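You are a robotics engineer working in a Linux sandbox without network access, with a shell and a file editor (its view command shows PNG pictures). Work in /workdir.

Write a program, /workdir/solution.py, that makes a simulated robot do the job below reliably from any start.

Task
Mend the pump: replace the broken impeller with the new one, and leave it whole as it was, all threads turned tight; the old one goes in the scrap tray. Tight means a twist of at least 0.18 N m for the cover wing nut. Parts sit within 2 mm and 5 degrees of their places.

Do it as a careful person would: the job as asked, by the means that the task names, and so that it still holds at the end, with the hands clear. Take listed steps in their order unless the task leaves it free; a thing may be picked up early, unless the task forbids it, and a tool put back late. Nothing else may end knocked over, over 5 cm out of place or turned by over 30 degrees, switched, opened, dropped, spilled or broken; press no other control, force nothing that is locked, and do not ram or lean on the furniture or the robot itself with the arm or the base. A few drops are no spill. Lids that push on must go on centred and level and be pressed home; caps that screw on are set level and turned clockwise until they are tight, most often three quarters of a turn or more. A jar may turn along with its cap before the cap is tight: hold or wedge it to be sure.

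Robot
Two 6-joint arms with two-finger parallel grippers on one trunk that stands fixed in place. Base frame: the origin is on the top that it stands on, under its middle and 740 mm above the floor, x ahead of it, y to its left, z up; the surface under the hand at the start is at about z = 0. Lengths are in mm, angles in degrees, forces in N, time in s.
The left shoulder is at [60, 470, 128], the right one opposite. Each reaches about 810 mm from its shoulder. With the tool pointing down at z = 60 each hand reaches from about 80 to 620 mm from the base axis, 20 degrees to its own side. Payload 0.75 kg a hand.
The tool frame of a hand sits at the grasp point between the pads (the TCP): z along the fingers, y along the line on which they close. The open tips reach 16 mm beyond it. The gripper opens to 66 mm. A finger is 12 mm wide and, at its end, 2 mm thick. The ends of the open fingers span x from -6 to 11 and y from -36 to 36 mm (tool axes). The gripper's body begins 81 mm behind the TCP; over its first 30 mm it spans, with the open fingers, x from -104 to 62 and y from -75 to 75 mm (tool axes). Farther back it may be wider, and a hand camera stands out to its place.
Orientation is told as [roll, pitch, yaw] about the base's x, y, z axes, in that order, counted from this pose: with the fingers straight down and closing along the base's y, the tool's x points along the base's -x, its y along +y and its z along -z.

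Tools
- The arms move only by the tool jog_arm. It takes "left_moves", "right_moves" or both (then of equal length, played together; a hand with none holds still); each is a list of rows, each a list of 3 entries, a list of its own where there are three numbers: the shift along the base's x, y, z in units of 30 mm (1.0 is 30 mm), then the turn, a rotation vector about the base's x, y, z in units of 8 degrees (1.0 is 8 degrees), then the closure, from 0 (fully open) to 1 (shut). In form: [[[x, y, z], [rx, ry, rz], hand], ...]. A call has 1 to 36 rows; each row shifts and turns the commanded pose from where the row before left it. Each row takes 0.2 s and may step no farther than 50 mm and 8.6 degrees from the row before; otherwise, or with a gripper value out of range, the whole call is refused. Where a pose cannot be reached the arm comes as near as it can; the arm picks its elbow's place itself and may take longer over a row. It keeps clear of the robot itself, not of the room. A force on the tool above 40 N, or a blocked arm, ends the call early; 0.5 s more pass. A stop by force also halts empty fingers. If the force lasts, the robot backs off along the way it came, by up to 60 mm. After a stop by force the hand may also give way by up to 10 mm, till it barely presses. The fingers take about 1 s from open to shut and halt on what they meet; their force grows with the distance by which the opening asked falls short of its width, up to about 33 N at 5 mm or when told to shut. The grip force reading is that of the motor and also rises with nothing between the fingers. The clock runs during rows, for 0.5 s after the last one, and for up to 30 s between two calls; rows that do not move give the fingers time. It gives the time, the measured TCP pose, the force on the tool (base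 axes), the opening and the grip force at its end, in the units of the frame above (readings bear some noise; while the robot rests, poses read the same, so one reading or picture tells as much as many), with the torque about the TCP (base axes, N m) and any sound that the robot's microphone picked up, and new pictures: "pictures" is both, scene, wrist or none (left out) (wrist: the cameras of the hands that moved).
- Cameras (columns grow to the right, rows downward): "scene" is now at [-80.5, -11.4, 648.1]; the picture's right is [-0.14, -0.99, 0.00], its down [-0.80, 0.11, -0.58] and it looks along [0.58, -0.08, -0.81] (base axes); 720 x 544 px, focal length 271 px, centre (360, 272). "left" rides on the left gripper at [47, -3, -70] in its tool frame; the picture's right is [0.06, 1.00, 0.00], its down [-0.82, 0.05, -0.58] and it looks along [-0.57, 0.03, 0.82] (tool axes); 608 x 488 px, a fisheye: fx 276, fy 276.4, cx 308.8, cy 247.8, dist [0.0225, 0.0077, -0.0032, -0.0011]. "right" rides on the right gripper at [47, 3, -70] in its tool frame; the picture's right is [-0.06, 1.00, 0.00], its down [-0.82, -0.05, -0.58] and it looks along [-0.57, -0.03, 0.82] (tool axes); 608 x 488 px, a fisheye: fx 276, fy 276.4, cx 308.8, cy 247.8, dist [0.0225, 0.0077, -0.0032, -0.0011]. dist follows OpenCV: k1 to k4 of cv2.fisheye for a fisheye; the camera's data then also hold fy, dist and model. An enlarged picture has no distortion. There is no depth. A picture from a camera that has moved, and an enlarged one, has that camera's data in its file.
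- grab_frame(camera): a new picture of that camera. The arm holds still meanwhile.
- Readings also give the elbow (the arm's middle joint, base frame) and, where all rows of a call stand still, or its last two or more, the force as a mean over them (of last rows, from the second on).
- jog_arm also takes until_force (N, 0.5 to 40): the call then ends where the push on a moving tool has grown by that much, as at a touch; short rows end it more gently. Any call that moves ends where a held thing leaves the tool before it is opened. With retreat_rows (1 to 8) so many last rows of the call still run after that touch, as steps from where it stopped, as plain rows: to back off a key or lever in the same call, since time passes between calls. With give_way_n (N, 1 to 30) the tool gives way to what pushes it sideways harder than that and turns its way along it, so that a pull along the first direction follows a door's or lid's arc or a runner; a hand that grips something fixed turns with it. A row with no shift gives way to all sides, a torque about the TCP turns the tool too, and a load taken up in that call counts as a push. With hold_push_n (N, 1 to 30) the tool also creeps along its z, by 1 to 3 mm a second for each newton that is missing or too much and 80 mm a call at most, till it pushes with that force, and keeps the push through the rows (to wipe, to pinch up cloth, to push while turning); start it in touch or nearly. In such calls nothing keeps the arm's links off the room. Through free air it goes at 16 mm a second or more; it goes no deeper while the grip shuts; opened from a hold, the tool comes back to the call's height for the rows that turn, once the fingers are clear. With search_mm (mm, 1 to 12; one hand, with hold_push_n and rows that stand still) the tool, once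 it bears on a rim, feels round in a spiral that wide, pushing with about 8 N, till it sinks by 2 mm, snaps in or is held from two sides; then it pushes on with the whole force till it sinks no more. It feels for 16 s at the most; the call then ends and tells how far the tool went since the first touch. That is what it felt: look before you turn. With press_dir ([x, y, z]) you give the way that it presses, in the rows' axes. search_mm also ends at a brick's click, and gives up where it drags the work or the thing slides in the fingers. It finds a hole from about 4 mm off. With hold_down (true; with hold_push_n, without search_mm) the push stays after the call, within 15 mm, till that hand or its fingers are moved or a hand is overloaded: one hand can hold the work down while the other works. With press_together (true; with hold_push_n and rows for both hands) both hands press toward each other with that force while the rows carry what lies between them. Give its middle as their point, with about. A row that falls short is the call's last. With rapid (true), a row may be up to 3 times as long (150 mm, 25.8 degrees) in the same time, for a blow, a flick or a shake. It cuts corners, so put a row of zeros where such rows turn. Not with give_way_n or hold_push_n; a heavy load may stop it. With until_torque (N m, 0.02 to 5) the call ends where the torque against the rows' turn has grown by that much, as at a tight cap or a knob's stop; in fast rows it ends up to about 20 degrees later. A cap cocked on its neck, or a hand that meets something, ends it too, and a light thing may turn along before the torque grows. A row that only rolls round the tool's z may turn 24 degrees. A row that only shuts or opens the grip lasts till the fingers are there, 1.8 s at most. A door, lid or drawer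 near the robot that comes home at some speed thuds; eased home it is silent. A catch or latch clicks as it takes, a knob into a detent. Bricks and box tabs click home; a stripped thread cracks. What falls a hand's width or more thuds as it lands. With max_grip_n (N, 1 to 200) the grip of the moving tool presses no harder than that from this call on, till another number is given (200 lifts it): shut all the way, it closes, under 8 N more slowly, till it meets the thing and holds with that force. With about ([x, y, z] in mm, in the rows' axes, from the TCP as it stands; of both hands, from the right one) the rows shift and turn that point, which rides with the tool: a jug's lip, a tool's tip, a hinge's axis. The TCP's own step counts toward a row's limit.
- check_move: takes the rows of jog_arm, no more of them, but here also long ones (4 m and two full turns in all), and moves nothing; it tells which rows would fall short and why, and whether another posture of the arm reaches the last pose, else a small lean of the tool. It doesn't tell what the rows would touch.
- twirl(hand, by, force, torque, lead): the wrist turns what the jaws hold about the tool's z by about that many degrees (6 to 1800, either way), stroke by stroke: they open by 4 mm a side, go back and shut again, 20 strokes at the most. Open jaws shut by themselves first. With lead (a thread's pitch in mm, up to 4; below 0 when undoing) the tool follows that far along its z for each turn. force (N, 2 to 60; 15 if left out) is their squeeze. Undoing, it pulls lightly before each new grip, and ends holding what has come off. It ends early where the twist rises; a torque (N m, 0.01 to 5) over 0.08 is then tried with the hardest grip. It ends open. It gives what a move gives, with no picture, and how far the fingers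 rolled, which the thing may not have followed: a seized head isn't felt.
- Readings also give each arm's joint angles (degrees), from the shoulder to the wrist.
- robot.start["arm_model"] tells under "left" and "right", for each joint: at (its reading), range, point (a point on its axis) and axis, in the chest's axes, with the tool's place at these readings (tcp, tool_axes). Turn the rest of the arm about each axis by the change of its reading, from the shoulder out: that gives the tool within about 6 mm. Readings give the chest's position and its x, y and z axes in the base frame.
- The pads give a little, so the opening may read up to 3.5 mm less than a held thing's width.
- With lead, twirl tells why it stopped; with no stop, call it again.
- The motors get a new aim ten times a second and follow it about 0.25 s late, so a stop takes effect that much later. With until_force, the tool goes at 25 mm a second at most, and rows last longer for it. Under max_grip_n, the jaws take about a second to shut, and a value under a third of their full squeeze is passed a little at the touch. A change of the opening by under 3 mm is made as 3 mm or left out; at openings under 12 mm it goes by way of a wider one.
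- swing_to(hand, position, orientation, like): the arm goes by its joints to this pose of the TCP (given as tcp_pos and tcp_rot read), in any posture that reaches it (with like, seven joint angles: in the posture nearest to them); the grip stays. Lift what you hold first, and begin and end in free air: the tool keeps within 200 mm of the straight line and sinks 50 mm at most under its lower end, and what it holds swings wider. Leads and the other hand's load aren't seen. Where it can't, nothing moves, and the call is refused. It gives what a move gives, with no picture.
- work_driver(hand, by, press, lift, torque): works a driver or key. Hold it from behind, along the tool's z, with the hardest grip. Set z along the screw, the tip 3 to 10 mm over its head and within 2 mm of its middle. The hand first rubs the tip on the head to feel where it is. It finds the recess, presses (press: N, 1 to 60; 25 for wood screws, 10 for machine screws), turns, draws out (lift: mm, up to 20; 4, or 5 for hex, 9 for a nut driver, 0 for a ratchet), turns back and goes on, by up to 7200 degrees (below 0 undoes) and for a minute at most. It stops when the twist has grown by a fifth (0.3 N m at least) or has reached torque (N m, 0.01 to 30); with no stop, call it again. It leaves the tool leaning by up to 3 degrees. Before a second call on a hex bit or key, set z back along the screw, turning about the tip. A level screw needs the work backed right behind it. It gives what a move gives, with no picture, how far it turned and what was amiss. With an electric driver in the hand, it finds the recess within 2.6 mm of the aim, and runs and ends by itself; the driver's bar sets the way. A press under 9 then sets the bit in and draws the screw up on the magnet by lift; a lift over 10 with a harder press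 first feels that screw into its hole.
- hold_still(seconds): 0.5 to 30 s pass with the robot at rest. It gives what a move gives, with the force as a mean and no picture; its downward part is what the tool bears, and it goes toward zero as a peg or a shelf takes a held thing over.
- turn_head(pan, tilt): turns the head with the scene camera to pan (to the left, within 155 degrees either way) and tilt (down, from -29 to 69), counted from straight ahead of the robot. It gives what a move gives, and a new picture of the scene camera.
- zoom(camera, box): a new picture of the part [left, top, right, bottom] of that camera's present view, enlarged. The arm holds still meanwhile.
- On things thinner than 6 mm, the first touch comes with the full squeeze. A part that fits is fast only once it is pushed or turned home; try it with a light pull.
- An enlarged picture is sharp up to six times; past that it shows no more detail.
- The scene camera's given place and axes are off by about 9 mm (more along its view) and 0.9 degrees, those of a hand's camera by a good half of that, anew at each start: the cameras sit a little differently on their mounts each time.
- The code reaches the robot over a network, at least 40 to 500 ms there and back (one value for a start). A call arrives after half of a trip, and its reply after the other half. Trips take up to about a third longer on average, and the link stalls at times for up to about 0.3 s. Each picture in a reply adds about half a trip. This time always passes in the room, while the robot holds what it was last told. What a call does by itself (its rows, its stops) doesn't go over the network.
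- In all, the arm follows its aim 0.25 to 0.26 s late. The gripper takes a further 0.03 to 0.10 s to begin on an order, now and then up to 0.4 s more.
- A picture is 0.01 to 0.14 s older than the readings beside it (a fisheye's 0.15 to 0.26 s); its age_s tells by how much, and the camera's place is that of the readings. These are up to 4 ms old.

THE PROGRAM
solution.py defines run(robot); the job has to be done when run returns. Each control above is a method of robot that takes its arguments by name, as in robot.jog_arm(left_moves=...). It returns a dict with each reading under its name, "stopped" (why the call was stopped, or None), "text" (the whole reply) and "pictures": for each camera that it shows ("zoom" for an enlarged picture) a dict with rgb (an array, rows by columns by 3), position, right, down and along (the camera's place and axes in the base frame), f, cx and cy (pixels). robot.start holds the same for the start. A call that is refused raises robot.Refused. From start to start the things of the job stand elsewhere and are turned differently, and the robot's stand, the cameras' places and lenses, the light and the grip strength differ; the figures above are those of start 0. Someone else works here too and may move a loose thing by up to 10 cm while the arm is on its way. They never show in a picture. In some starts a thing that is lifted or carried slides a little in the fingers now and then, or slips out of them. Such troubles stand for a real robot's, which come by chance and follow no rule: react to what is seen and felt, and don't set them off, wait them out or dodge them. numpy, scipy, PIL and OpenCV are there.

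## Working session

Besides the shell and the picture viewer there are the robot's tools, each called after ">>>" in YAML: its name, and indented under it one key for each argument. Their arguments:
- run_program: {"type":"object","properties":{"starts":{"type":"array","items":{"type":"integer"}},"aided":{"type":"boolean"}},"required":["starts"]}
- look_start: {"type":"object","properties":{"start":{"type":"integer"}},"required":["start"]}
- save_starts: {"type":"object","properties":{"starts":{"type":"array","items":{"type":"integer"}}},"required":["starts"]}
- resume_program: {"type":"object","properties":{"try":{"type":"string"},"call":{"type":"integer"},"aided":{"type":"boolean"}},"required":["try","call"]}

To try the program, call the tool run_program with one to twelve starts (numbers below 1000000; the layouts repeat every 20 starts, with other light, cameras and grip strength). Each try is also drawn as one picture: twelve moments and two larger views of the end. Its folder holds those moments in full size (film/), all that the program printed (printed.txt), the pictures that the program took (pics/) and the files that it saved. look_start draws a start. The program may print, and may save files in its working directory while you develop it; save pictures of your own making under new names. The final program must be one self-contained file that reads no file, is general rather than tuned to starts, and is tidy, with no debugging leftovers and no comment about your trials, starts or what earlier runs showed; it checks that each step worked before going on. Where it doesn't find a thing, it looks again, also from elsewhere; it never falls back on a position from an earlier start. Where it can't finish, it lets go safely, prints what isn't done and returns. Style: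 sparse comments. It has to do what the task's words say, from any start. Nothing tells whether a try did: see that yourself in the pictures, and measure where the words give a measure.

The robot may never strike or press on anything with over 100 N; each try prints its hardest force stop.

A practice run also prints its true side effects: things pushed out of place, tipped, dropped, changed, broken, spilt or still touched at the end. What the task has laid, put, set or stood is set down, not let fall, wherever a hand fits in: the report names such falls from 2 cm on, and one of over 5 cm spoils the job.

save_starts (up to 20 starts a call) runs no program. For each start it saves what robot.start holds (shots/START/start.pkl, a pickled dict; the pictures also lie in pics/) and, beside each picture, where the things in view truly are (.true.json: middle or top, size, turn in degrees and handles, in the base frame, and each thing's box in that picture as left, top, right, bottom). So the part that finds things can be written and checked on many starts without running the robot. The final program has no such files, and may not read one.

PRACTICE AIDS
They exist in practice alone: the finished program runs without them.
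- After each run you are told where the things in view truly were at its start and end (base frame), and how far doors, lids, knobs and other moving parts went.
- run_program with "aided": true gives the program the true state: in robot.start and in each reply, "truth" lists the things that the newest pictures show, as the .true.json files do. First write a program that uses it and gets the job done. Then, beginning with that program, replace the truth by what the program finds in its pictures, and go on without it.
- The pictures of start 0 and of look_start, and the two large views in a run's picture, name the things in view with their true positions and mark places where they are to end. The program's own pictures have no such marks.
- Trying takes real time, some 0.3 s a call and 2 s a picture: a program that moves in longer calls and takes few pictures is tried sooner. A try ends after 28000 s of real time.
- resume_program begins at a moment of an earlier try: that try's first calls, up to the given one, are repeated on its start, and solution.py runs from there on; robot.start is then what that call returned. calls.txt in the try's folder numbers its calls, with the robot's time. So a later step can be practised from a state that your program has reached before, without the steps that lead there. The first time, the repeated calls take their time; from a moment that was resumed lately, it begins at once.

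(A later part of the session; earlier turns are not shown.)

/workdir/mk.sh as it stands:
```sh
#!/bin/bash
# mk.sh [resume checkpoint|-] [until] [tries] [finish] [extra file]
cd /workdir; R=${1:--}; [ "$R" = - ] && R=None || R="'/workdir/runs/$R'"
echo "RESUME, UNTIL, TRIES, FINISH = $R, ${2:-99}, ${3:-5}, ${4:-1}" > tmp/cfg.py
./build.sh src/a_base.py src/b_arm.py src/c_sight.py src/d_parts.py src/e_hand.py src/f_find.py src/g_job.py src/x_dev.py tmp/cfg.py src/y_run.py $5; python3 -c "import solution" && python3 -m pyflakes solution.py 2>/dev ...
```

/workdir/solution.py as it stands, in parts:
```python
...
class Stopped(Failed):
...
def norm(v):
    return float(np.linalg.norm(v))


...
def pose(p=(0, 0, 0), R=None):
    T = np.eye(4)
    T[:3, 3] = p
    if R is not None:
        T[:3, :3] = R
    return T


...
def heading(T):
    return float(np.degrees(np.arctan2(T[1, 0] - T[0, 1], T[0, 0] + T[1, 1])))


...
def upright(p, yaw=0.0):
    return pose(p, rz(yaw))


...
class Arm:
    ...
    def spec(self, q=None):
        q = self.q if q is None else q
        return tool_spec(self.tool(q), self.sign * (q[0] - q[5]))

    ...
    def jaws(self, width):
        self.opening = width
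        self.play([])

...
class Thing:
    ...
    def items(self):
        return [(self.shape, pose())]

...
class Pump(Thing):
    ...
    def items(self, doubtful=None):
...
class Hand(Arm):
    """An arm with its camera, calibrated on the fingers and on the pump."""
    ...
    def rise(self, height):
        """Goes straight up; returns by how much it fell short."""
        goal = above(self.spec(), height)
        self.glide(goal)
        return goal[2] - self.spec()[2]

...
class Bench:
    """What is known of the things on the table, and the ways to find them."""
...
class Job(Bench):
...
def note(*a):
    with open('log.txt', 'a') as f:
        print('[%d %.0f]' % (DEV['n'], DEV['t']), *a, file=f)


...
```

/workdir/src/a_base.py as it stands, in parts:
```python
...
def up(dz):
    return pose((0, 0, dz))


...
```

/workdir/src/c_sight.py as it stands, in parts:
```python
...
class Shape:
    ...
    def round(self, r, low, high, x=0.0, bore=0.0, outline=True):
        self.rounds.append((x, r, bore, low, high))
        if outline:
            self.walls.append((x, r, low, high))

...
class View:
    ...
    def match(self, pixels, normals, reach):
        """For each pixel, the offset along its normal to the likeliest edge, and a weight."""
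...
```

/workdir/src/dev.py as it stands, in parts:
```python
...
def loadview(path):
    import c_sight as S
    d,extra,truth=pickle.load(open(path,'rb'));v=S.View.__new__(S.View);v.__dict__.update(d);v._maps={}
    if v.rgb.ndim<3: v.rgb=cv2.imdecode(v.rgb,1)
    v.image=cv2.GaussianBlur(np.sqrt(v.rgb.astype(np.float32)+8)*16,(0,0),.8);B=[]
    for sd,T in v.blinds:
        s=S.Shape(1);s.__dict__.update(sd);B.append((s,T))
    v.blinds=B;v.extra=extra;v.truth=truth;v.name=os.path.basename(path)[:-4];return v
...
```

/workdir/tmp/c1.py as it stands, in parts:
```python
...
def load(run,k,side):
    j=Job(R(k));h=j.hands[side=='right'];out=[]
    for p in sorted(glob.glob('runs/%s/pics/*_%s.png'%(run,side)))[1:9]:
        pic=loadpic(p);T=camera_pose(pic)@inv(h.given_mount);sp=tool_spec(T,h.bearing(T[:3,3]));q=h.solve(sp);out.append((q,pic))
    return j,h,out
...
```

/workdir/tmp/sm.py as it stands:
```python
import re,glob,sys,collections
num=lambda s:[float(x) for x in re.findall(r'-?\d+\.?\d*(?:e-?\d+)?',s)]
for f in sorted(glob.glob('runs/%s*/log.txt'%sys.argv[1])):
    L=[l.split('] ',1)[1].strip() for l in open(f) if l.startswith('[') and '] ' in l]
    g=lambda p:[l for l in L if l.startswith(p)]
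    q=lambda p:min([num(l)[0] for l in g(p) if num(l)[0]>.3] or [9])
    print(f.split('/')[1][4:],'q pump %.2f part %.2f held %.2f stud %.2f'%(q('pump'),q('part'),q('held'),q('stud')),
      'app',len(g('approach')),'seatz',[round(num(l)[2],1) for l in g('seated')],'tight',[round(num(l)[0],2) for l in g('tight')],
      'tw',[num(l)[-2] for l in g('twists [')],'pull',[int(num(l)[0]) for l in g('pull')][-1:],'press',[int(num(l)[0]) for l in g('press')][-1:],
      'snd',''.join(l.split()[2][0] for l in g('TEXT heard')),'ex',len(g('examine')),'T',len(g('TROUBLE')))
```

```bash
cd /workdir && cat > tmp/xi.py <<'E'
import random
INJ = {}
_persist, _stance, _clearance, _outlooks, _travel, _grip, _hunt = Job.persist, Bench.stance, Bench.clearance, Bench.outlooks, Hand.travel, Job.grip, Bench.hunt
class Enough(Exception): pass
def persist(self, step, part, tries=5):
    if not INJ:
        rng = INJ['rng'] = random.Random(repr(self.link.robot.start['left_tcp_pos']))
        INJ.update(k=-1, drop=rng.choice((7, 8, 9, 10, 11, 12, 12, 99, 99, 99)), frac=rng.choice((0, 0, .3, .6)))
        top = min(INJ['drop'], 12)
        INJ.update(lean=rng.randint(7, top), wrist=rng.randint(7, top), pump=rng.randint(1, top), tilt=rng.choice((10, 20)))
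        note('INJ', {k: v for k, v in INJ.items() if k != 'rng'})
    INJ['k'] += 1
    k, rng = INJ['k'], INJ['rng']
    a = rng.uniform(0, 6.28); d = np.array([np.cos(a), np.sin(a), 0])
    if k == INJ['pump']:
        self.pump.T = upright(self.pump.T[:3, 3] + 70 * d, heading(self.pump.T) + 15); note('INJ pump', d)
    if k == INJ['wrist'] and k < 13:
        part.T = pose(70 * d) @ part.T; part.lost = True; INJ['blind'] = True; note('INJ wrist', part.name)
    INJ['leaning'] = k == INJ['lean']
    try:
        return _persist(self, step, part, 7 if k < 13 else tries)
    except Enough:
        print('gave up'); return False
def hunt(self, thing):
    try: _hunt(self, thing)
    except Failed as e:
        if 'cannot be found' in str(e):
            note('NOT FOUND', thing.name)
            if not INJ.get('blind'): raise Enough()
        raise
    finally: INJ['blind'] = False
def stance(self, hand, part, near):
    INJ['in'] = INJ['leaning']; t = time.time()
    try:
        s = _stance(self, hand, part, near); note('stance', s, '%.1f s' % (time.time() - t)); return s
    finally: INJ['in'] = False
def clearance(self, hand, part, spec):
    c = _clearance(self, hand, part, spec)
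    return min(c, -40) if INJ.get('in') and norm(spec[3:5]) < INJ['tilt'] else c
def grip(self, hand, part, T, goal):
    _grip(self, hand, part, T, goal); INJ['leaning'] = False
def outlooks(self):
    for camera, view in _outlooks(self):
        if camera is not self.head or not INJ.get('blind'): yield camera, view
def travel(self, goal, skyline=160.0):
    if self.part and INJ['k'] == INJ['drop'] and goal[2] > 120 and self.spec()[2] < 100:
        INJ['drop'] = 99; here = self.spec()
        if INJ['frac']: _travel(self, np.r_[(here + INJ['frac'] * (goal - here))[:2], 180, here[3:]])
        else: self.rise(20)
        note('INJ drop', self.part.name, self.spec()); self.jaws(self.part.opening); self.opening = 0
        raise Stopped('dropped')
    _travel(self, goal, skyline)
Job.persist, Bench.stance, Bench.clearance, Bench.outlooks, Hand.travel, Job.grip, Bench.hunt = persist, stance, clearance, outlooks, travel, grip, hunt
E
./mk.sh - 99 5 1 tmp/xi.py 2>&1 | grep -v pyflakes; grep -n "from \|^import" solution.py | head -20
```

```text
1:import itertools
2:import time
4:import cv2
5:import numpy as np
6:from scipy.optimize import least_squares
7:from scipy.spatial import ConvexHull
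8:from scipy.spatial.transform import Rotation as Rot
337:        from above. Returns the share by which the tool has yielded, 1 being as far as in free air."""
779:    bite: how far it goes on from there unhindered; loose: it has too much play to tell where the pump is."""
923:        """Pictures of a point from several sides, each with the joint angles at which it was taken."""
1101:        """The cameras to search with, each with its view: the head's, then the hands' from over the table."""
1114:        """Searches the table: the likeliest places first, then outward from where the thing last was."""
1203:        """Points on the table, and how far each is from anything but bare wood."""
1246:        """How far the gripper stays from the pump, the head's post and the other parts, all taken as upright posts."""
1353:                raise self.miss(part) from stop
1546:        """Sights the held part and its seat from a little beside the spec."""
1743:import pickle, os, time
1833:import random
```

>>> run_program:
  starts: [63,64,67,68,69,70,71,72,73,74,77,78]

```text
start 63: the program ran to its end; ended at 1304 s after 943 calls; force stops 0; side effects: none; picture: runs/040_start63/film.png
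truly, at the start (base frame, mm): drain pump middle [276.0, -11.0, 59.0], turned -95.0 degrees; new impeller middle [369.0, -256.0, 16.0], turned -89.0 degrees; lint screen middle [267.0, -10.0, 112.0], turned -95.0 degrees; pump cover middle [267.0, -10.0, 125.0], turned -95.0 degrees; cover wing nut middle [272.0, 49.0, 120.0], turned -95.0 degrees; cover wing nut middle [262.0, -70.0, 120.0], turned -95.0 degrees; scrap tray top [324.0, 196.0, 4.0], turned -95.0 degrees; drain pump leaflet middle [576.0, -41.0, 133.0], turned -94.0 degrees; scrap tray middle [324.0, 196.0, 18.0], turned -95.0 degrees; blue parts tray middle [325.0, -307.0, 8.0], turned -89.0 degrees; yellow t-shirt middle [436.0, 437.0, 34.0], its own corners (two of the hem, then the upper outer ends) [[437.0, 368.0, 2.0], [437.0, 424.0, 1.0], [530.0, 465.0, 1.0], [355.0, 378.0, 5.0]], the middle of its top edge [442.0, 528.0, 2.0], 21% lying open
truly, at the end (base frame, mm): drain pump middle [278.0, -12.0, 59.0], turned -95.0 degrees; lint screen middle [268.0, -12.0, 112.0], turned -95.0 degrees; pump cover middle [269.0, -11.0, 125.0], turned -96.0 degrees; cover wing nut middle [275.0, 49.0, 120.0], turned 80.0 degrees; cover wing nut middle [263.0, -71.0, 120.0], turned 24.0 degrees; broken impeller middle [324.0, 195.0, 16.0], turned -73.0 degrees; scrap tray top [324.0, 196.0, 4.0], turned -95.0 degrees; blue parts tray middle [325.0, -307.0, 8.0], turned -89.0 degrees; scrap tray middle [324.0, 196.0, 18.0], turned -95.0 degrees; yellow t-shirt middle [436.0, 437.0, 34.0], its own corners (two of the hem, then the upper outer ends) [[437.0, 368.0, 2.0], [437.0, 424.0, 1.0], [530.0, 465.0, 1.0], [355.0, 378.0, 5.0]], the middle of its top edge [442.0, 528.0, 2.0], 21% lying open
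Trouble: dropped
Trouble: the pump is not where it was

start 64: the program ran to its end; ended at 1393 s after 1064 calls; force stops 0; side effects: none; picture: runs/040_start64/film.png
truly, at the start (base frame, mm): drain pump middle [300.0, -35.0, 59.0], turned -99.0 degrees; new impeller middle [370.0, -256.0, 16.0], turned -83.0 degrees; lint screen middle [291.0, -34.0, 112.0], turned -99.0 degrees; pump cover middle [291.0, -34.0, 125.0], turned -99.0 degrees; cover wing nut middle [301.0, 25.0, 120.0], turned -99.0 degrees; cover wing nut middle [282.0, -93.0, 120.0], turned -99.0 degrees; scrap tray top [337.0, 193.0, 4.0], turned -100.0 degrees; scrap tray middle [337.0, 193.0, 18.0], turned -100.0 degrees; drain pump leaflet middle [573.0, 62.0, 133.0], turned -94.0 degrees; blue parts tray middle [332.0, -311.0, 8.0], turned -83.0 degrees; yellow t-shirt middle [437.0, 436.0, 34.0], its own corners (two of the hem, then the upper outer ends) [[437.0, 367.0, 2.0], [437.0, 424.0, 1.0], [530.0, 465.0, 1.0], [355.0, 377.0, 5.0]], the middle of its top edge [442.0, 527.0, 2.0], 21% lying open
truly, at the end (base frame, mm): drain pump middle [300.0, -37.0, 59.0], turned -100.0 degrees; lint screen middle [291.0, -37.0, 112.0], turned -100.0 degrees; pump cover middle [291.0, -37.0, 125.0], turned -100.0 degrees; cover wing nut middle [281.0, -95.0, 120.0], turned 20.0 degrees; cover wing nut middle [301.0, 23.0, 120.0], turned 46.0 degrees; broken impeller middle [341.0, 190.0, 16.0], turned -75.0 degrees; scrap tray top [337.0, 193.0, 4.0], turned -100.0 degrees; blue parts tray middle [332.0, -311.0, 8.0], turned -83.0 degrees; yellow t-shirt middle [437.0, 436.0, 34.0], its own corners (two of the hem, then the upper outer ends) [[437.0, 367.0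, 2.0], [437.0, 424.0, 1.0], [530.0, 465.0, 1.0], [355.0, 377.0, 5.0]], the middle of its top edge [442.0, 527.0, 2.0], 21% lying open; scrap tray middle [337.0, 193.0, 18.0], turned -100.0 degrees; drain pump leaflet middle [573.0, 62.0, 133.0], turned -94.0 degrees
Trouble: the pump is not where it was
Trouble: dropped

start 67: the program ran to its end; ended at 981 s after 684 calls; force stops 0; side effects: none; picture: runs/040_start67/film.png
truly, at the start (base frame, mm): drain pump middle [208.0, 17.0, 59.0], turned -147.0 degrees; new impeller middle [291.0, -206.0, 16.0], turned -73.0 degrees; lint screen middle [203.0, 24.0, 112.0], turned -147.0 degrees; pump cover middle [203.0, 24.0, 125.0], turned -147.0 degrees; cover wing nut middle [253.0, 58.0, 120.0], turned -147.0 degrees; cover wing nut middle [153.0, -9.0, 120.0], turned -147.0 degrees; scrap tray top [253.0, 241.0, 4.0], turned -121.0 degrees; scrap tray middle [253.0, 241.0, 18.0], turned -121.0 degrees; drain pump leaflet middle [502.0, 106.0, 133.0], turned -90.0 degrees; blue parts tray middle [262.0, -267.0, 8.0], turned -73.0 degrees; yellow t-shirt middle [337.0, 486.0, 34.0], its own corners (two of the hem, then the upper outer ends) [[337.0, 417.0, 2.0], [337.0, 474.0, 1.0], [430.0, 515.0, 1.0], [255.0, 427.0, 5.0]], the middle of its top edge [342.0, 577.0, 2.0], 21% lying open
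truly, at the end (base frame, mm): drain pump middle [208.0, 18.0, 59.0], turned -147.0 degrees; lint screen middle [202.0, 26.0, 112.0], turned 33.0 degrees; pump cover middle [202.0, 26.0, 125.0], turned -147.0 degrees; cover wing nut middle [143.0, 265.0, 10.0], turned -68.0 degrees; cover wing nut middle [92.0, -157.0, 10.0], turned -95.0 degrees; broken impeller middle [253.0, 239.0, 16.0], turned -123.0 degrees; scrap tray top [253.0, 241.0, 4.0], turned -121.0 degrees; scrap tray middle [253.0, 241.0, 18.0], turned -121.0 degrees; blue parts tray middle [262.0, -267.0, 8.0], turned -73.0 degrees; yellow t-shirt middle [337.0, 486.0, 34.0], its own corners (two of the hem, then the upper outer ends) [[337.0, 417.0, 2.0], [337.0, 474.0, 1.0], [430.0, 515.0, 1.0], [255.0, 427.0, 5.0]], the middle of its top edge [342.0, 577.0, 2.0], 21% lying open; drain pump leaflet middle [502.0, 106.0, 133.0], turned -90.0 degrees
Trouble: the pump is not where it was
Trouble: dropped
Trouble: there is no free place for the wing nut
Trouble: there is no free place for the wing nut
Trouble: there is no free place for the wing nut
Trouble: there is no free place for the wing nut
Trouble: there is no free place for the wing nut
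Trouble: there is no free place for the wing nut
Trouble: there is no free place for the wing nut
Not done: fit the wing nut

start 68: the program ran to its end; ended at 1223 s after 950 calls; force stops 0; side effects: none; picture: runs/040_start68/film.png
truly, at the start (base frame, mm): drain pump middle [243.0, -28.0, 59.0], turned -86.0 degrees; new impeller middle [376.0, -234.0, 16.0], turned -91.0 degrees; lint screen middle [234.0, -29.0, 112.0], turned -86.0 degrees; pump cover middle [234.0, -29.0, 125.0], turned -86.0 degrees; cover wing nut middle [231.0, 31.0, 120.0], turned -86.0 degrees; cover wing nut middle [238.0, -89.0, 120.0], turned -86.0 degrees; scrap tray top [328.0, 195.0, 4.0], turned -114.0 degrees; scrap tray middle [328.0, 195.0, 18.0], turned -114.0 degrees; blue parts tray middle [331.0, -283.0, 8.0], turned -91.0 degrees; drain pump leaflet middle [579.0, -70.0, 133.0], turned -86.0 degrees; yellow t-shirt middle [436.0, 437.0, 34.0], its own corners (two of the hem, then the upper outer ends) [[437.0, 368.0, 2.0], [437.0, 424.0, 1.0], [530.0, 465.0, 1.0], [355.0, 378.0, 5.0]], the middle of its top edge [442.0, 528.0, 2.0], 21% lying open
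truly, at the end (base frame, mm): drain pump middle [242.0, -30.0, 59.0], turned -89.0 degrees; lint screen middle [233.0, -31.0, 112.0], turned -89.0 degrees; pump cover middle [233.0, -31.0, 125.0], turned -88.0 degrees; cover wing nut middle [231.0, 30.0, 120.0], turned 59.0 degrees; cover wing nut middle [235.0, -90.0, 120.0], turned 25.0 degrees; broken impeller middle [328.0, 196.0, 16.0], turned -65.0 degrees; scrap tray top [328.0, 195.0, 4.0], turned -114.0 degrees; blue parts tray middle [331.0, -283.0, 8.0], turned -91.0 degrees; scrap tray middle [328.0, 195.0, 18.0], turned -114.0 degrees; yellow t-shirt middle [436.0, 437.0, 34.0], its own corners (two of the hem, then the upper outer ends) [[437.0, 368.0, 2.0], [437.0, 424.0, 1.0], [530.0, 465.0, 1.0], [355.0, 378.0, 5.0]], the middle of its top edge [442.0, 528.0, 2.0], 21% lying open
Trouble: the pump is not where it was
Trouble: dropped

start 69: the program ran to its end; ended at 1330 s after 945 calls; force stops 0; side effects: none; picture: runs/040_start69/film.png
truly, at the start (base frame, mm): drain pump middle [259.0, -21.0, 59.0], turned -115.0 degrees; new impeller middle [385.0, -256.0, 16.0], turned -92.0 degrees; lint screen middle [250.0, -17.0, 112.0], turned -115.0 degrees; pump cover middle [250.0, -17.0, 125.0], turned -115.0 degrees; cover wing nut middle [276.0, 37.0, 120.0], turned -115.0 degrees; cover wing nut middle [225.0, -72.0, 120.0], turned -115.0 degrees; scrap tray top [368.0, 182.0, 4.0], turned -101.0 degrees; scrap tray middle [368.0, 182.0, 18.0], turned -101.0 degrees; blue parts tray middle [338.0, -304.0, 8.0], turned -92.0 degrees; drain pump leaflet middle [582.0, -6.0, 133.0], turned -93.0 degrees; yellow t-shirt middle [436.0, 437.0, 34.0], its own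 corners (two of the hem, then the upper outer ends) [[437.0, 368.0, 2.0], [437.0, 424.0, 1.0], [530.0, 465.0, 1.0], [355.0, 378.0, 5.0]], the middle of its top edge [442.0, 528.0, 2.0], 21% lying open
truly, at the end (base frame, mm): drain pump middle [260.0, -21.0, 59.0], turned -115.0 degrees; lint screen middle [251.0, -18.0, 112.0], turned -115.0 degrees; pump cover middle [252.0, -17.0, 125.0], turned -116.0 degrees; cover wing nut middle [277.0, 37.0, 120.0], turned 107.0 degrees; cover wing nut middle [226.0, -71.0, 120.0], turned 28.0 degrees; broken impeller middle [370.0, 182.0, 16.0], turned -90.0 degrees; scrap tray top [368.0, 182.0, 4.0], turned -101.0 degrees; blue parts tray middle [338.0, -304.0, 8.0], turned -92.0 degrees; yellow t-shirt middle [436.0, 437.0, 34.0], its own corners (two of the hem, then the upper outer ends) [[437.0, 368.0, 2.0], [437.0, 424.0, 1.0], [530.0, 465.0, 1.0], [355.0, 378.0, 5.0]], the middle of its top edge [442.0, 528.0, 2.0], 21% lying open; scrap tray middle [368.0, 182.0, 18.0], turned -101.0 degrees
Trouble: the pump is not where it was

start 70: the program ran to its end; ended at 1326 s after 772 calls; force stops 0; side effects: none; picture: runs/040_start70/film.png
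truly, at the start (base frame, mm): drain pump middle [175.0, 42.0, 59.0], turned -95.0 degrees; new impeller middle [323.0, -207.0, 16.0], turned -87.0 degrees; pump cover middle [166.0, 43.0, 125.0], turned -95.0 degrees; cover wing nut middle [172.0, 103.0, 120.0], turned -95.0 degrees; cover wing nut middle [161.0, -17.0, 120.0], turned -95.0 degrees; scrap tray top [260.0, 248.0, 4.0], turned -98.0 degrees; drain pump leaflet middle [523.0, -93.0, 133.0], turned -93.0 degrees; scrap tray middle [260.0, 248.0, 18.0], turned -98.0 degrees; yellow t-shirt middle [387.0, 486.0, 34.0], its own corners (two of the hem, then the upper outer ends) [[387.0, 417.0, 2.0], [387.0, 474.0, 1.0], [480.0, 515.0, 1.0], [305.0, 427.0, 5.0]], the middle of its top edge [392.0, 577.0, 2.0], 21% lying open; blue parts tray middle [281.0, -259.0, 8.0], turned -87.0 degrees
truly, at the end (base frame, mm): drain pump middle [175.0, 42.0, 59.0], turned -95.0 degrees; lint screen middle [166.0, 42.0, 112.0], turned -96.0 degrees; pump cover middle [166.0, 42.0, 125.0], turned -95.0 degrees; cover wing nut middle [-2.0, 144.0, 10.0], turned -102.0 degrees; cover wing nut middle [114.0, -164.0, 10.0], turned -98.0 degrees; broken impeller middle [274.0, 244.0, 16.0], turned -68.0 degrees; scrap tray top [273.0, 245.0, 4.0], turned -101.0 degrees; scrap tray middle [273.0, 245.0, 18.0], turned -101.0 degrees; blue parts tray middle [281.0, -259.0, 8.0], turned -87.0 degrees; yellow t-shirt middle [387.0, 486.0, 34.0], its own corners (two of the hem, then the upper outer ends) [[387.0, 417.0, 2.0], [387.0, 474.0, 1.0], [480.0, 515.0, 1.0], [305.0, 427.0, 5.0]], the middle of its top edge [392.0, 577.0, 2.0], 21% lying open; drain pump leaflet middle [523.0, -93.0, 133.0], turned -93.0 degrees
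Trouble: the pump is not where it was
Trouble: there is no free place for the wing nut
Trouble: there is no free place for the wing nut
Trouble: there is no free place for the wing nut
Trouble: there is no free place for the wing nut
Trouble: there is no free place for the wing nut
Trouble: there is no free place for the wing nut
Trouble: there is no free place for the wing nut
Not done: fit the wing nut

start 71: the program ran to its end; ended at 1503 s after 1044 calls; force stops 0; side effects: none; picture: runs/040_start71/film.png
truly, at the start (base frame, mm): drain pump middle [273.0, 4.0, 59.0], turned -115.0 degrees; new impeller middle [381.0, -225.0, 16.0], turned -90.0 degrees; lint screen middle [264.0, 8.0, 112.0], turned -115.0 degrees; pump cover middle [264.0, 8.0, 125.0], turned -115.0 degrees; cover wing nut middle [290.0, 62.0, 120.0], turned -115.0 degrees; cover wing nut middle [239.0, -46.0, 120.0], turned -115.0 degrees; scrap tray top [325.0, 196.0, 4.0], turned -82.0 degrees; drain pump leaflet middle [563.0, -36.0, 133.0], turned -90.0 degrees; scrap tray middle [325.0, 196.0, 18.0], turned -82.0 degrees; blue parts tray middle [336.0, -275.0, 8.0], turned -90.0 degrees; yellow t-shirt middle [436.0, 437.0, 34.0], its own corners (two of the hem, then the upper outer ends) [[437.0, 368.0, 2.0], [437.0, 424.0, 1.0], [530.0, 465.0, 1.0], [355.0, 378.0, 5.0]], the middle of its top edge [442.0, 528.0, 2.0], 21% lying open
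truly, at the end (base frame, mm): drain pump middle [271.0, 9.0, 59.0], turned -112.0 degrees; lint screen middle [263.0, 13.0, 112.0], turned -112.0 degrees; pump cover middle [263.0, 13.0, 125.0], turned -112.0 degrees; cover wing nut middle [285.0, 68.0, 120.0], turned 84.0 degrees; cover wing nut middle [241.0, -43.0, 120.0], turned 28.0 degrees; broken impeller middle [327.0, 196.0, 16.0], turned -95.0 degrees; scrap tray top [325.0, 196.0, 4.0], turned -82.0 degrees; blue parts tray middle [336.0, -275.0, 8.0], turned -90.0 degrees; scrap tray middle [325.0, 196.0, 18.0], turned -82.0 degrees; yellow t-shirt middle [436.0, 437.0, 34.0], its own corners (two of the hem, then the upper outer ends) [[437.0, 368.0, 2.0], [437.0, 424.0, 1.0], [530.0, 465.0, 1.0], [355.0, 378.0, 5.0]], the middle of its top edge [442.0, 528.0, 2.0], 21% lying open
Trouble: dropped
Trouble: the pump is not where it was
Trouble: the lint screen is not where it was

start 72: the program crashed; ended at 1227 s after 651 calls; force stops 0; side effects: pump cover is still touched; picture: runs/040_start72/film.png
truly, at the start (base frame, mm): drain pump middle [252.0, -51.0, 59.0], turned -127.0 degrees; new impeller middle [376.0, -250.0, 16.0], turned -92.0 degrees; lint screen middle [244.0, -45.0, 112.0], turned -127.0 degrees; pump cover middle [244.0, -45.0, 125.0], turned -127.0 degrees; cover wing nut middle [280.0, 3.0, 120.0], turned -127.0 degrees; cover wing nut middle [208.0, -93.0, 120.0], turned -127.0 degrees; scrap tray top [304.0, 158.0, 4.0], turned -67.0 degrees; scrap tray middle [304.0, 158.0, 18.0], turned -67.0 degrees; blue parts tray middle [329.0, -299.0, 8.0], turned -92.0 degrees; drain pump leaflet middle [595.0, -69.0, 133.0], turned -89.0 degrees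; yellow t-shirt middle [436.0, 437.0, 34.0], its own corners (two of the hem, then the upper outer ends) [[437.0, 368.0, 2.0], [437.0, 424.0, 1.0], [530.0, 465.0, 1.0], [355.0, 378.0, 5.0]], the middle of its top edge [442.0, 528.0, 2.0], 21% lying open
truly, at the end (base frame, mm): drain pump middle [252.0, -51.0, 59.0], turned -127.0 degrees; lint screen middle [245.0, -45.0, 112.0], turned -127.0 degrees; pump cover middle [93.0, -157.0, 162.0], turned 174.0 degrees; cover wing nut middle [159.0, 176.0, 10.0], turned -71.0 degrees; cover wing nut middle [177.0, -260.0, 10.0], turned -120.0 degrees; broken impeller middle [308.0, 152.0, 16.0], turned -109.0 degrees; scrap tray top [304.0, 158.0, 4.0], turned -67.0 degrees; yellow t-shirt middle [436.0, 437.0, 34.0], its own corners (two of the hem, then the upper outer ends) [[437.0, 368.0, 2.0], [437.0, 424.0, 1.0], [530.0, 465.0, 1.0], [355.0, 378.0, 5.0]], the middle of its top edge [442.0, 528.0, 2.0], 21% lying open; scrap tray middle [304.0, 158.0, 18.0], turned -67.0 degrees; blue parts tray middle [329.0, -299.0, 8.0], turned -92.0 degrees
Trouble: the pump is not where it was
Trouble: there is no free place for the cover
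Trouble: there is no free place for the cover
Trouble: there is no free place for the cover
Trouble: there is no free place for the cover
Trouble: there is no free place for the cover
Trouble: there is no free place for the cover
Trouble: there is no free place for the cover
Not done: fit the cover
Traceback (most recent call last):
  File "solution.py", line 1830, in run
    if bad: job.persist(lambda _: job.recover(), None, 2)
            ~~~~~~~~~~~^^^^^^^^^^^^^^^^^^^^^^^^^^^^^^^^^^
  File "solution.py", line 1850, in persist
    part.T = pose(70 * d) @ part.T; part.lost = True; INJ['blind'] = True; note('INJ wrist', part.name)
                            ^^^^^^
AttributeError: 'NoneType' object has no attribute 'T'

start 73: the program ran to its end; ended at 1295 s after 930 calls; force stops 0; side effects: none; picture: runs/040_start73/film.png
truly, at the start (base frame, mm): drain pump middle [302.0, -36.0, 59.0], turned -99.0 degrees; new impeller middle [380.0, -250.0, 16.0], turned -90.0 degrees; lint screen middle [293.0, -35.0, 112.0], turned -99.0 degrees; pump cover middle [293.0, -35.0, 125.0], turned -99.0 degrees; cover wing nut middle [302.0, 24.0, 120.0], turned -99.0 degrees; cover wing nut middle [283.0, -94.0, 120.0], turned -99.0 degrees; scrap tray top [331.0, 180.0, 4.0], turned -73.0 degrees; scrap tray middle [331.0, 180.0, 18.0], turned -73.0 degrees; drain pump leaflet middle [569.0, -127.0, 133.0], turned -87.0 degrees; blue parts tray middle [335.0, -300.0, 8.0], turned -90.0 degrees; yellow t-shirt middle [437.0, 436.0, 34.0], its own corners (two of the hem, then the upper outer ends) [[437.0, 367.0, 2.0], [437.0, 424.0, 1.0], [530.0, 465.0, 1.0], [355.0, 377.0, 5.0]], the middle of its top edge [442.0, 527.0, 2.0], 21% lying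 open
truly, at the end (base frame, mm): drain pump middle [301.0, -36.0, 59.0], turned -100.0 degrees; new impeller middle [292.0, -34.0, 72.0], turned -39.0 degrees; pump cover middle [292.0, -33.0, 125.0], turned -100.0 degrees; cover wing nut middle [282.0, -93.0, 120.0], turned 21.0 degrees; cover wing nut middle [302.0, 25.0, 120.0], turned 26.0 degrees; broken impeller middle [330.0, 182.0, 16.0], turned -80.0 degrees; scrap tray top [331.0, 180.0, 4.0], turned -73.0 degrees; blue parts tray middle [335.0, -300.0, 8.0], turned -90.0 degrees; yellow t-shirt middle [437.0, 436.0, 34.0], its own corners (two of the hem, then the upper outer ends) [[437.0, 367.0, 2.0], [437.0, 424.0, 1.0], [530.0, 465.0, 1.0], [355.0, 377.0, 5.0]], the middle of its top edge [442.0, 527.0, 2.0], 21% lying open; scrap tray middle [331.0, 180.0, 18.0], turned -73.0 degrees; drain pump leaflet middle [569.0, -127.0, 133.0], turned -87.0 degrees
Trouble: the pump is not where it was

start 74: the program ran to its end; ended at 1158 s after 845 calls; force stops 0; side effects: none; picture: runs/040_start74/film.png
truly, at the start (base frame, mm): drain pump middle [267.0, -35.0, 59.0], turned -65.0 degrees; new impeller middle [398.0, -257.0, 16.0], turned -82.0 degrees; lint screen middle [259.0, -39.0, 112.0], turned -65.0 degrees; pump cover middle [259.0, -39.0, 125.0], turned -65.0 degrees; cover wing nut middle [233.0, 15.0, 120.0], turned -65.0 degrees; cover wing nut middle [284.0, -93.0, 120.0], turned -65.0 degrees; scrap tray top [314.0, 195.0, 4.0], turned -88.0 degrees; scrap tray middle [314.0, 195.0, 18.0], turned -88.0 degrees; drain pump leaflet middle [578.0, 68.0, 133.0], turned -91.0 degrees; blue parts tray middle [360.0, -312.0, 8.0], turned -82.0 degrees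; yellow t-shirt middle [437.0, 436.0, 34.0], its own corners (two of the hem, then the upper outer ends) [[437.0, 367.0, 2.0], [437.0, 424.0, 1.0], [530.0, 465.0, 1.0], [355.0, 377.0, 5.0]], the middle of its top edge [442.0, 527.0, 2.0], 21% lying open
truly, at the end (base frame, mm): drain pump middle [270.0, -34.0, 59.0], turned -62.0 degrees; new impeller middle [115.0, -109.0, 12.0], turned 122.0 degrees; lint screen middle [3.0, -254.0, 12.0], turned -70.0 degrees; pump cover middle [116.0, -162.0, 20.0], turned -11.0 degrees; shaft cap middle [217.0, -198.0, 7.0], turned 64.0 degrees; cover wing nut middle [176.0, 185.0, 10.0], turned -67.0 degrees; cover wing nut middle [196.0, -266.0, 10.0], turned -125.0 degrees; broken impeller middle [314.0, 196.0, 16.0], turned -37.0 degrees; scrap tray top [314.0, 195.0, 4.0], turned -88.0 degrees; blue parts tray middle [362.0, -313.0, 8.0], turned -82.0 degrees; scrap tray middle [314.0, 195.0, 18.0], turned -88.0 degrees; yellow t-shirt middle [437.0, 436.0, 34.0], its own corners (two of the hem, then the upper outer ends) [[437.0, 367.0, 2.0], [437.0, 424.0, 1.0], [530.0, 465.0, 1.0], [355.0, 377.0, 5.0]], the middle of its top edge [442.0, 527.0, 2.0], 21% lying open
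Trouble: the pump is not where it was
Trouble: dropped
gave up
Not done: fit the new impeller

start 77: the program ran to its end; ended at 2082 s after 1182 calls; force stops 0; side effects: none; picture: runs/040_start77/film.png
truly, at the start (base frame, mm): drain pump middle [351.0, -12.0, 59.0], turned -88.0 degrees; new impeller middle [389.0, -238.0, 16.0], turned -91.0 degrees; lint screen middle [342.0, -12.0, 112.0], turned -88.0 degrees; pump cover middle [342.0, -12.0, 125.0], turned -88.0 degrees; cover wing nut middle [340.0, 48.0, 120.0], turned -88.0 degrees; cover wing nut middle [344.0, -72.0, 120.0], turned -88.0 degrees; scrap tray top [332.0, 186.0, 4.0], turned -60.0 degrees; scrap tray middle [332.0, 186.0, 18.0], turned -60.0 degrees; drain pump leaflet middle [576.0, -109.0, 133.0], turned -89.0 degrees; blue parts tray middle [343.0, -288.0, 8.0], turned -91.0 degrees; yellow t-shirt middle [436.0, 437.0, 34.0], its own corners (two of the hem, then the upper outer ends) [[437.0, 368.0, 2.0], [437.0, 424.0, 1.0], [530.0, 465.0, 1.0], [355.0, 378.0, 5.0]], the middle of its top edge [442.0, 528.0, 2.0], 21% lying open
truly, at the end (base frame, mm): drain pump middle [352.0, -13.0, 59.0], turned -89.0 degrees; lint screen middle [342.0, -14.0, 112.0], turned -88.0 degrees; pump cover middle [343.0, -12.0, 125.0], turned -88.0 degrees; cover wing nut middle [345.0, -73.0, 120.0], turned 19.0 degrees; cover wing nut middle [342.0, 47.0, 120.0], turned 87.0 degrees; broken impeller middle [333.0, 184.0, 16.0], turned -43.0 degrees; scrap tray top [332.0, 186.0, 4.0], turned -60.0 degrees; blue parts tray middle [343.0, -288.0, 8.0], turned -91.0 degrees; yellow t-shirt middle [436.0, 437.0, 34.0], its own corners (two of the hem, then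 the upper outer ends) [[437.0, 368.0, 2.0], [437.0, 424.0, 1.0], [530.0, 465.0, 1.0], [355.0, 378.0, 5.0]], the middle of its top edge [442.0, 528.0, 2.0], 21% lying open; scrap tray middle [332.0, 186.0, 18.0], turned -60.0 degrees; drain pump leaflet middle [576.0, -109.0, 133.0], turned -89.0 degrees
Trouble: the pump is not where it was
Trouble: dropped
Trouble: the cover lay askew in the fingers
Trouble: the cover lay askew in the fingers

start 78: the program ran to its end; ended at 2087 s after 1688 calls; force stops 0; side effects: none; picture: runs/040_start78/film.png
truly, at the start (base frame, mm): drain pump middle [363.0, -10.0, 59.0], turned -130.0 degrees; new impeller middle [382.0, -234.0, 16.0], turned -102.0 degrees; lint screen middle [356.0, -4.0, 112.0], turned -130.0 degrees; pump cover middle [356.0, -4.0, 125.0], turned -130.0 degrees; cover wing nut middle [395.0, 42.0, 120.0], turned -130.0 degrees; cover wing nut middle [318.0, -50.0, 120.0], turned -130.0 degrees; scrap tray top [366.0, 195.0, 4.0], turned -87.0 degrees; scrap tray middle [366.0, 195.0, 18.0], turned -87.0 degrees; blue parts tray middle [328.0, -274.0, 8.0], turned -102.0 degrees; drain pump leaflet middle [597.0, 27.0, 133.0], turned -89.0 degrees; yellow t-shirt middle [436.0, 437.0, 34.0], its own corners (two of the hem, then the upper outer ends) [[437.0, 368.0, 2.0], [437.0, 424.0, 1.0], [530.0, 465.0, 1.0], [355.0, 378.0, 5.0]], the middle of its top edge [442.0, 528.0, 2.0], 21% lying open
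truly, at the end (base frame, mm): drain pump middle [362.0, -3.0, 59.0], turned -126.0 degrees; pump cover middle [353.0, 2.0, 125.0], turned -126.0 degrees; cover wing nut middle [390.0, 51.0, 120.0], turned 89.0 degrees; cover wing nut middle [143.0, -47.0, 7.0], turned -100.0 degrees; broken impeller middle [366.0, 196.0, 16.0], turned -80.0 degrees; scrap tray top [366.0, 195.0, 4.0], turned -87.0 degrees; blue parts tray middle [328.0, -274.0, 8.0], turned -102.0 degrees; yellow t-shirt middle [437.0, 437.0, 23.0], its own corners (two of the hem, then the upper outer ends) [[436.0, 366.0, 2.0], [439.0, 420.0, 1.0], [532.0, 463.0, 1.0], [355.0, 378.0, 5.0]], the middle of its top edge [445.0, 533.0, 2.0], 22% lying open; scrap tray middle [366.0, 195.0, 18.0], turned -87.0 degrees
Trouble: the cover is not where it was
Trouble: the pump is not where it was
Trouble: dropped
Trouble: the wing nut is not where it was
Trouble: the wing nut is not where it was
Trouble: the wing nut is not where it was
Trouble: the wing nut is not where it was
Trouble: the wing nut is not where it was
Trouble: the wing nut is not where it was
Not done: fit the wing nut
```

```bash
cd /workdir; L(){ sed -E 's/([0-9]\.[0-9]{1})[0-9]+/\1/g; s/ +/ /g; s/\[ /[/g; s/ \]/]/g' | cut -c1-130; }; for s in 63 64 67 68 69 70 71 72 73 74 77 78; do echo "== $s"; grep -h "INJ\|TROUBLE\|NOT FOUND\|STOPPED" runs/040_start$s/log.txt | L | sed 's/TROUBLE//' | awk '!s[substr($0,index($0,"]"))]++' ; done; python3 tmp/sm.py 040 2>&1 | cut -c1-200
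```

```text
== 63
[0 0] INJ {'k': -1, 'drop': 9, 'frac': 0, 'lean': 9, 'wrist': 8, 'pump': 9, 'tilt': 10}
[448 635] INJ wrist red cap
[507 714] INJ pump [-0.2 -0.9 0.]
[547 773] INJ drop lint screen [127.2 19.7 58.0 -0.2 0.0 82.3]
[548 774]  dropped
[577 814]  the pump is not where it was
== 64
[0 0] INJ {'k': -1, 'drop': 10, 'frac': 0, 'lean': 9, 'wrist': 10, 'pump': 6, 'tilt': 10}
[429 561] INJ pump [-0.9 -0.3 0.]
[432 571]  the pump is not where it was
[581 742] INJ wrist cover
[672 904] INJ drop cover [120.2 -164.3 70.7 0.1 0.0 77.0]
[673 905]  dropped
== 67
[0 0] INJ {'k': -1, 'drop': 9, 'frac': 0.6, 'lean': 7, 'wrist': 8, 'pump': 3, 'tilt': 20}
[350 524] INJ pump [-0.8 -0.5 0.]
[355 536]  the pump is not where it was
[516 753] INJ wrist red cap
[570 834] INJ drop lint screen [107.8 128.9 180.4 -0.1 -0.0 -106.7]
[571 836]  dropped
[650 945]  there is no free place for the wing nut
== 68
[0 0] INJ {'k': -1, 'drop': 7, 'frac': 0, 'lean': 7, 'wrist': 7, 'pump': 5, 'tilt': 10}
[356 479] INJ pump [1. -0.0 0.]
[359 485]  the pump is not where it was
[417 562] INJ wrist new impeller
[518 698] INJ drop new impeller [112.2 95.6 65.3 -0.4 -0.2 84.4]
[519 699]  dropped
== 69
[0 0] INJ {'k': -1, 'drop': 99, 'frac': 0, 'lean': 8, 'wrist': 10, 'pump': 12, 'tilt': 20}
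[532 722] INJ wrist cover
[788 1108] INJ pump [-0.1 0.9 0.]
[803 1130]  the pump is not where it was
== 70
[0 0] INJ {'k': -1, 'drop': 12, 'frac': 0, 'lean': 9, 'wrist': 9, 'pump': 7, 'tilt': 20}
[412 610] INJ pump [0.3 0.9 0.]
[447 669]  the pump is not where it was
[572 999] INJ wrist lint screen
[738 1293]  there is no free place for the wing nut
== 71
[0 0] INJ {'k': -1, 'drop': 8, 'frac': 0, 'lean': 7, 'wrist': 8, 'pump': 8, 'tilt': 10}
[480 681] INJ pump [0.2 0.9 0.]
[480 681] INJ wrist red cap
[539 759] INJ drop red cap [103.8 146.9 54.7 0.1 0.2 -84.2]
[540 760]  dropped
[566 794]  the pump is not where it was
[600 839]  the lint screen is not where it was
== 72
[0 0] INJ {'k': -1, 'drop': 99, 'frac': 0, 'lean': 10, 'wrist': 11, 'pump': 5, 'tilt': 10}
[372 621] INJ pump [-0.8 -0.5 0.]
[375 628]  the pump is not where it was
[624 1193]  there is no free place for the cover
== 73
[0 0] INJ {'k': -1, 'drop': 99, 'frac': 0.6, 'lean': 11, 'wrist': 7, 'pump': 7, 'tilt': 20}
[410 586] INJ pump [0.9 -0.4 0.]
[410 586] INJ wrist new impeller
[501 721]  the pump is not where it was
== 74
[0 0] INJ {'k': -1, 'drop': 7, 'frac': 0.3, 'lean': 7, 'wrist': 7, 'pump': 6, 'tilt': 10}
[396 567] INJ pump [0.8 0.5 0.]
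[399 576]  the pump is not where it was
[424 614] INJ wrist new impeller
[510 742] INJ drop new impeller [76.9 -112.0 177.8 -0.4 0.0 102.8]
[511 744]  dropped
[845 1158] NOT FOUND new impeller
== 77
[0 0] INJ {'k': -1, 'drop': 8, 'frac': 0.6, 'lean': 7, 'wrist': 8, 'pump': 4, 'tilt': 20}
[349 653] INJ pump [-0.9 -0.2 0.]
[352 659]  the pump is not where it was
[516 943] INJ wrist red cap
[558 1030] INJ drop red cap [262.8 -22.9 184.7 0.7 -0.3 68.4]
[559 1032]  dropped
[700 1258]  the cover lay askew in the fingers
== 78
[0 0] INJ {'k': -1, 'drop': 12, 'frac': 0, 'lean': 8, 'wrist': 10, 'pump': 10, 'tilt': 10}
[584 732] INJ pump [0.7 0.6 0.]
[584 732] INJ wrist cover
[688 922]  the cover is not where it was
[714 955]  the pump is not where it was
[926 1226] INJ drop wing nut [119.7 -43.3 53.1 0.2 -0.0 82.1]
[927 1228]  dropped
[995 1300]  the wing nut is not where it was
start63 q pump 0.74 part 0.60 held 0.84 stud 0.85 app 6 seatz [1.0, 0.9, 0.1, 0.1] tight [0.01, 0.0] tw [0.39, 0.4] pull [9] press [10] snd ps ex 30 T 2
start64 q pump 0.68 part 0.77 held 0.78 stud 0.82 app 6 seatz [1.2, 0.9, -0.3, 0.1] tight [-0.01, 0.0] tw [0.45, 0.38] pull [13] press [22] snd ps ex 106 T 2
start67 q pump 0.72 part 0.80 held 0.78 stud 9.00 app 4 seatz [1.0, 0.7, 0.2, 0.7] tight [] tw [] pull [13] press [18] snd pst ex 7 T 9
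start68 q pump 0.69 part 0.58 held 0.75 stud 0.88 app 6 seatz [0.9, 0.7, -0.4, -0.1] tight [0.0, 0.01] tw [0.46, 0.38] pull [9] press [14] snd ps ex 66 T 2
start69 q pump 0.70 part 0.79 held 0.79 stud 0.87 app 6 seatz [1.3, 0.9, 1.6, 0.2] tight [-0.0, 0.01] tw [0.4, 0.41] pull [9] press [10] snd ps ex 68 T 1
start70 q pump 0.74 part 0.78 held 0.74 stud 9.00 app 4 seatz [1.3, 0.9, -0.1, 0.1] tight [] tw [] pull [13] press [18] snd ps ex 132 T 8
start71 q pump 0.68 part 0.57 held 0.74 stud 0.88 app 6 seatz [1.4, 0.6, 0.2, 0.0] tight [-0.0, 0.02] tw [0.42, 0.4] pull [9] press [14] snd ps ex 107 T 3
start72 q pump 0.73 part 0.86 held 0.71 stud 9.00 app 3 seatz [1.5, 1.1, 0.0] tight [] tw [] pull [13] press [18] snd ps ex 69 T 8
start73 q pump 0.72 part 0.68 held 0.83 stud 0.88 app 6 seatz [1.1, 0.9, 0.1, 0.7] tight [0.0, 0.01] tw [0.37, 0.39] pull [13] press [22] snd ps ex 69 T 1
start74 q pump 0.68 part 0.82 held 0.77 stud 9.00 app 0 seatz [] tight [] tw [] pull [13] press [] snd pt ex 367 T 2
start77 q pump 0.67 part 0.78 held 0.74 stud 0.88 app 11 seatz [1.0, 0.5, -0.4, -0.2] tight [0.01, 0.01] tw [0.41, 0.43] pull [13] press [10] snd pts ex 26 T 4
start78 q pump 0.66 part 0.31 held 0.77 stud 0.85 app 5 seatz [0.9, 0.8, 0.4, 0.3] tight [0.01] tw [0.41] pull [9] press [10] snd ps ex 725 T 9
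```

```bash
cd /workdir && L(){ sed -E 's/([0-9]\.[0-9]{2})[0-9]+/\1/g; s/ +/ /g; s/\[ /[/g; s/ \]/]/g' | cut -c1-150; }; for s in 67 70 72; do echo "== $s"; grep -v "trim\|settled" runs/040_start$s/log.txt | grep -m1 -B9 "no free place" | L;  grep -v "trim\|settled" runs/040_start$s/log.txt | tail -6 | L; done; cat > tmp/v1.py <<'E'
from c1 import *
import glob,re
for r in sorted(glob.glob('runs/040_*'))[:6]:
    out=[]
    for line in open(r+'/log.txt'):
        m=re.match(r'\[(\d+) \d+\] seated ([a-z ]+) \[',line)
        if m:
            n=int(m[1]);a=loadview('%s/views/%04d_part.pkl'%(r,n-1));b=loadview('%s/views/%04d_pump.pkl'%(r,n));out.append(str((b.T-a.T)[:3,3].round(2)))
    print(r,*out)
E
python3 tmp/v1.py
```

```text
== 67
[635 923] part cover 0.84 [-0.48 0.1 -0.45 0.15 -0.04 -0.1]
[636 923] pump 0.86 [0.35 -0.06 -1.13 0.06 -0.06 0.04]
[636 923] seated cover [0.59 -0.61 0.68 -0.1 0.12 -0.11] -0.11
[636 923] CHECKPOINT 11
[636 923] STEP 11 fit the wing nut wall 1598
[636 923] stance [108.55 -139.29 17.41 0. 0. 87.08] 1.3 s
[639 934] part wing nut 0.88 [0.06 0.25 0.45 0.38 0.01 -0.]
[639 934] stance [108.61 -139.06 17.85 0. 0. 87.07] 0.7 s
[647 943] grip wing nut 14.4 [0.59 0.39 0.31 0.05 -0.07 0.16] 1
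[650 945] TROUBLE there is no free place for the wing nut
[670 963] TROUBLE there is no free place for the wing nut
[672 964] TROUBLE there is no free place for the wing nut
[676 968] held wing nut 0.96 [0.07 -0.54 0.07 0.09 -0.73 0.02] width 14.4
[679 972] lay wing nut [0.76 2.12 -0.04 0.4 -0.11 0.24]
[683 975] part wing nut 0.92 [0.77 -0.44 -0.89 0.18 -0.16 0.32]
[684 981] END wall 1673
== 70
[725 1273] part cover 0.78 [0.25 -0.03 -0.9 0.15 0.11 0.03]
[726 1273] pump 0.85 [-0.35 0.69 -0.97 0.15 -0.17 0.04]
[726 1273] seated cover [0.68 0.66 0.07 0.22 0.2 179.88] -0.12
[726 1273] CHECKPOINT 11
[726 1273] STEP 11 fit the wing nut wall 2558
[726 1273] stance [92.78 -156.05 17.74 0. 0. 80.96] 0.3 s
[729 1284] part wing nut 0.92 [-0.42 0.37 0.36 0.38 -0.01 0.02]
[729 1284] stance [92.36 -155.69 18.09 0. 0. 80.98] 0.2 s
[735 1291] grip wing nut 14.3 [0.33 -0.16 -0.74 -0.3 0.11 -0.27] 0
[738 1293] TROUBLE there is no free place for the wing nut
[758 1309] TROUBLE there is no free place for the wing nut
[760 1310] TROUBLE there is no free place for the wing nut
[764 1314] held wing nut 0.88 [0.18 -0.27 -0.35 0.09 -0.66 0.09] width 14.3
[767 1318] lay wing nut [-0.2 -0.02 0.64 -0.32 0.18 0.15]
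[771 1321] part wing nut 0.95 [0.26 -0.26 -0.62 0.21 0.05 0.03]
[772 1326] END wall 2618
== 72
[611 1175] pump 0.73 [-0.3 -0.2 -1.02 -0.1 -0.03 0.18]
[611 1175] seated lint screen [-1.09 0.42 0.01 0.39 0.3 179.95] -0.04
[611 1175] CHECKPOINT 10
[611 1175] STEP 10 fit the cover wall 2212
[611 1175] stance [76.24 -147.32 36.86 12.93 -1.35 84.04] 0.3 s
[613 1181] part cover 0.9 [0.04 -0.26 0.99 0.02 0.12 0.1]
[613 1181] stance [76.32 -147.59 37.85 12.93 -1.33 84.14] 0.4 s
[620 1191] grip cover 30.8 [0.46 0.89 -0.01 0.15 -0.26 0.05] 1
[623 1193] held cover 0.89 [0.39 -0.22 0.13 -0.12 0.36 0.01] width 30.8
[624 1193] TROUBLE there is no free place for the cover
[644 1217] held cover 0.71 [-0.06 0.01 0.03 -0.01 -0.05 -0.06] width 30.8
[645 1217] TROUBLE there is no free place for the cover
[647 1220] held cover 0.73 [-0.02 0.01 0.03 -0.03 -0.01 -0.01] width 30.8
[648 1220] TROUBLE there is no free place for the cover
[650 1224] held cover 0.72 [0.06 -0.01 -0.03 0.03 0.05 0.05] width 30.8
[651 1224] TROUBLE there is no free place for the cover
runs/040_start63 [0. 0. 0.] [0. 0. 0.] [0. 0. 0.] [0. 0. 0.]
runs/040_start64 [0. 0. 0.] [0. 0. 0.] [0. 0. 0.] [0. 0. 0.]
runs/040_start67 [0. 0. 0.] [0. 0. 0.] [0. 0. 0.] [0. 0. 0.]
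runs/040_start68 [0. 0. 0.] [0. 0. 0.] [0. 0. 0.] [0. 0. 0.]
runs/040_start69 [0. 0. 0.] [0. 0. 0.] [0. 0. 0.] [0. 0. 0.]
runs/040_start70 [0. 0. 0.] [0. 0. 0.] [0. 0. 0.] [0. 0. 0.]
```

```bash
cd /workdir && cat > tmp/v1.py <<'E'
from c1 import *
import glob,re,collections
lev={'new impeller':60,'red cap':84,'lint screen':100,'cover':105}
for pat in ('runs/03[68]_*','runs/040_*'):
    D=collections.defaultdict(list)
    for r in sorted(glob.glob(pat)):
        for line in open(r+'/log.txt'):
            m=re.match(r'\[(\d+) \d+\] seated ([a-z ]+) \[',line)
            if m:
                n=int(m[1]);a,b=(n-1,n) if '040' in pat else (n,n-1)
                ea=pickle.load(open('%s/views/%04d_part.pkl'%(r,a),'rb'))[1];eb=pickle.load(open('%s/views/%04d_pump.pkl'%(r,b),'rb'))[1]
                D[m[2]].append((ea['T'][2,3]-lev[m[2]],(eb['T']@up(105))[2,3]-105))
    for k,v in D.items(): print(pat,k,'part z, pump z',np.mean(v,0).round(2),np.std(v,0).round(2))
E
python3 tmp/v1.py; grep -B4 -A1 -m2 "zoom" <(sed -n 440,470p runs/040_start63/calls.txt)
```

```text
runs/03[68]_* new impeller part z, pump z [-0.   -0.21] [0.78 0.57]
runs/03[68]_* red cap part z, pump z [-0.34 -0.29] [0.55 0.4 ]
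runs/03[68]_* lint screen part z, pump z [-0.9  -0.43] [0.59 0.41]
runs/03[68]_* cover part z, pump z [-1.38 -1.08] [0.98 0.84]
runs/040_* new impeller part z, pump z [ 0.35 -0.79] [0.58 0.6 ]
runs/040_* red cap part z, pump z [ 0.19 -0.61] [0.42 0.48]
runs/040_* lint screen part z, pump z [-0.47 -0.6 ] [0.3  0.62]
runs/040_* cover part z, pump z [-0.54 -0.72] [0.38 0.49]
443 632.2 s swing_to
444 633.1 s swing_to
445 634.1 s jog_arm
446 635.3 s swing_to
447 635.8 s zoom
448 636.4 s grab_frame
--
451 643.2 s turn_head
452 645.0 s turn_head
453 649.0 s jog_arm
454 649.5 s grab_frame
455 650.1 s zoom
456 651.1 s zoom
```

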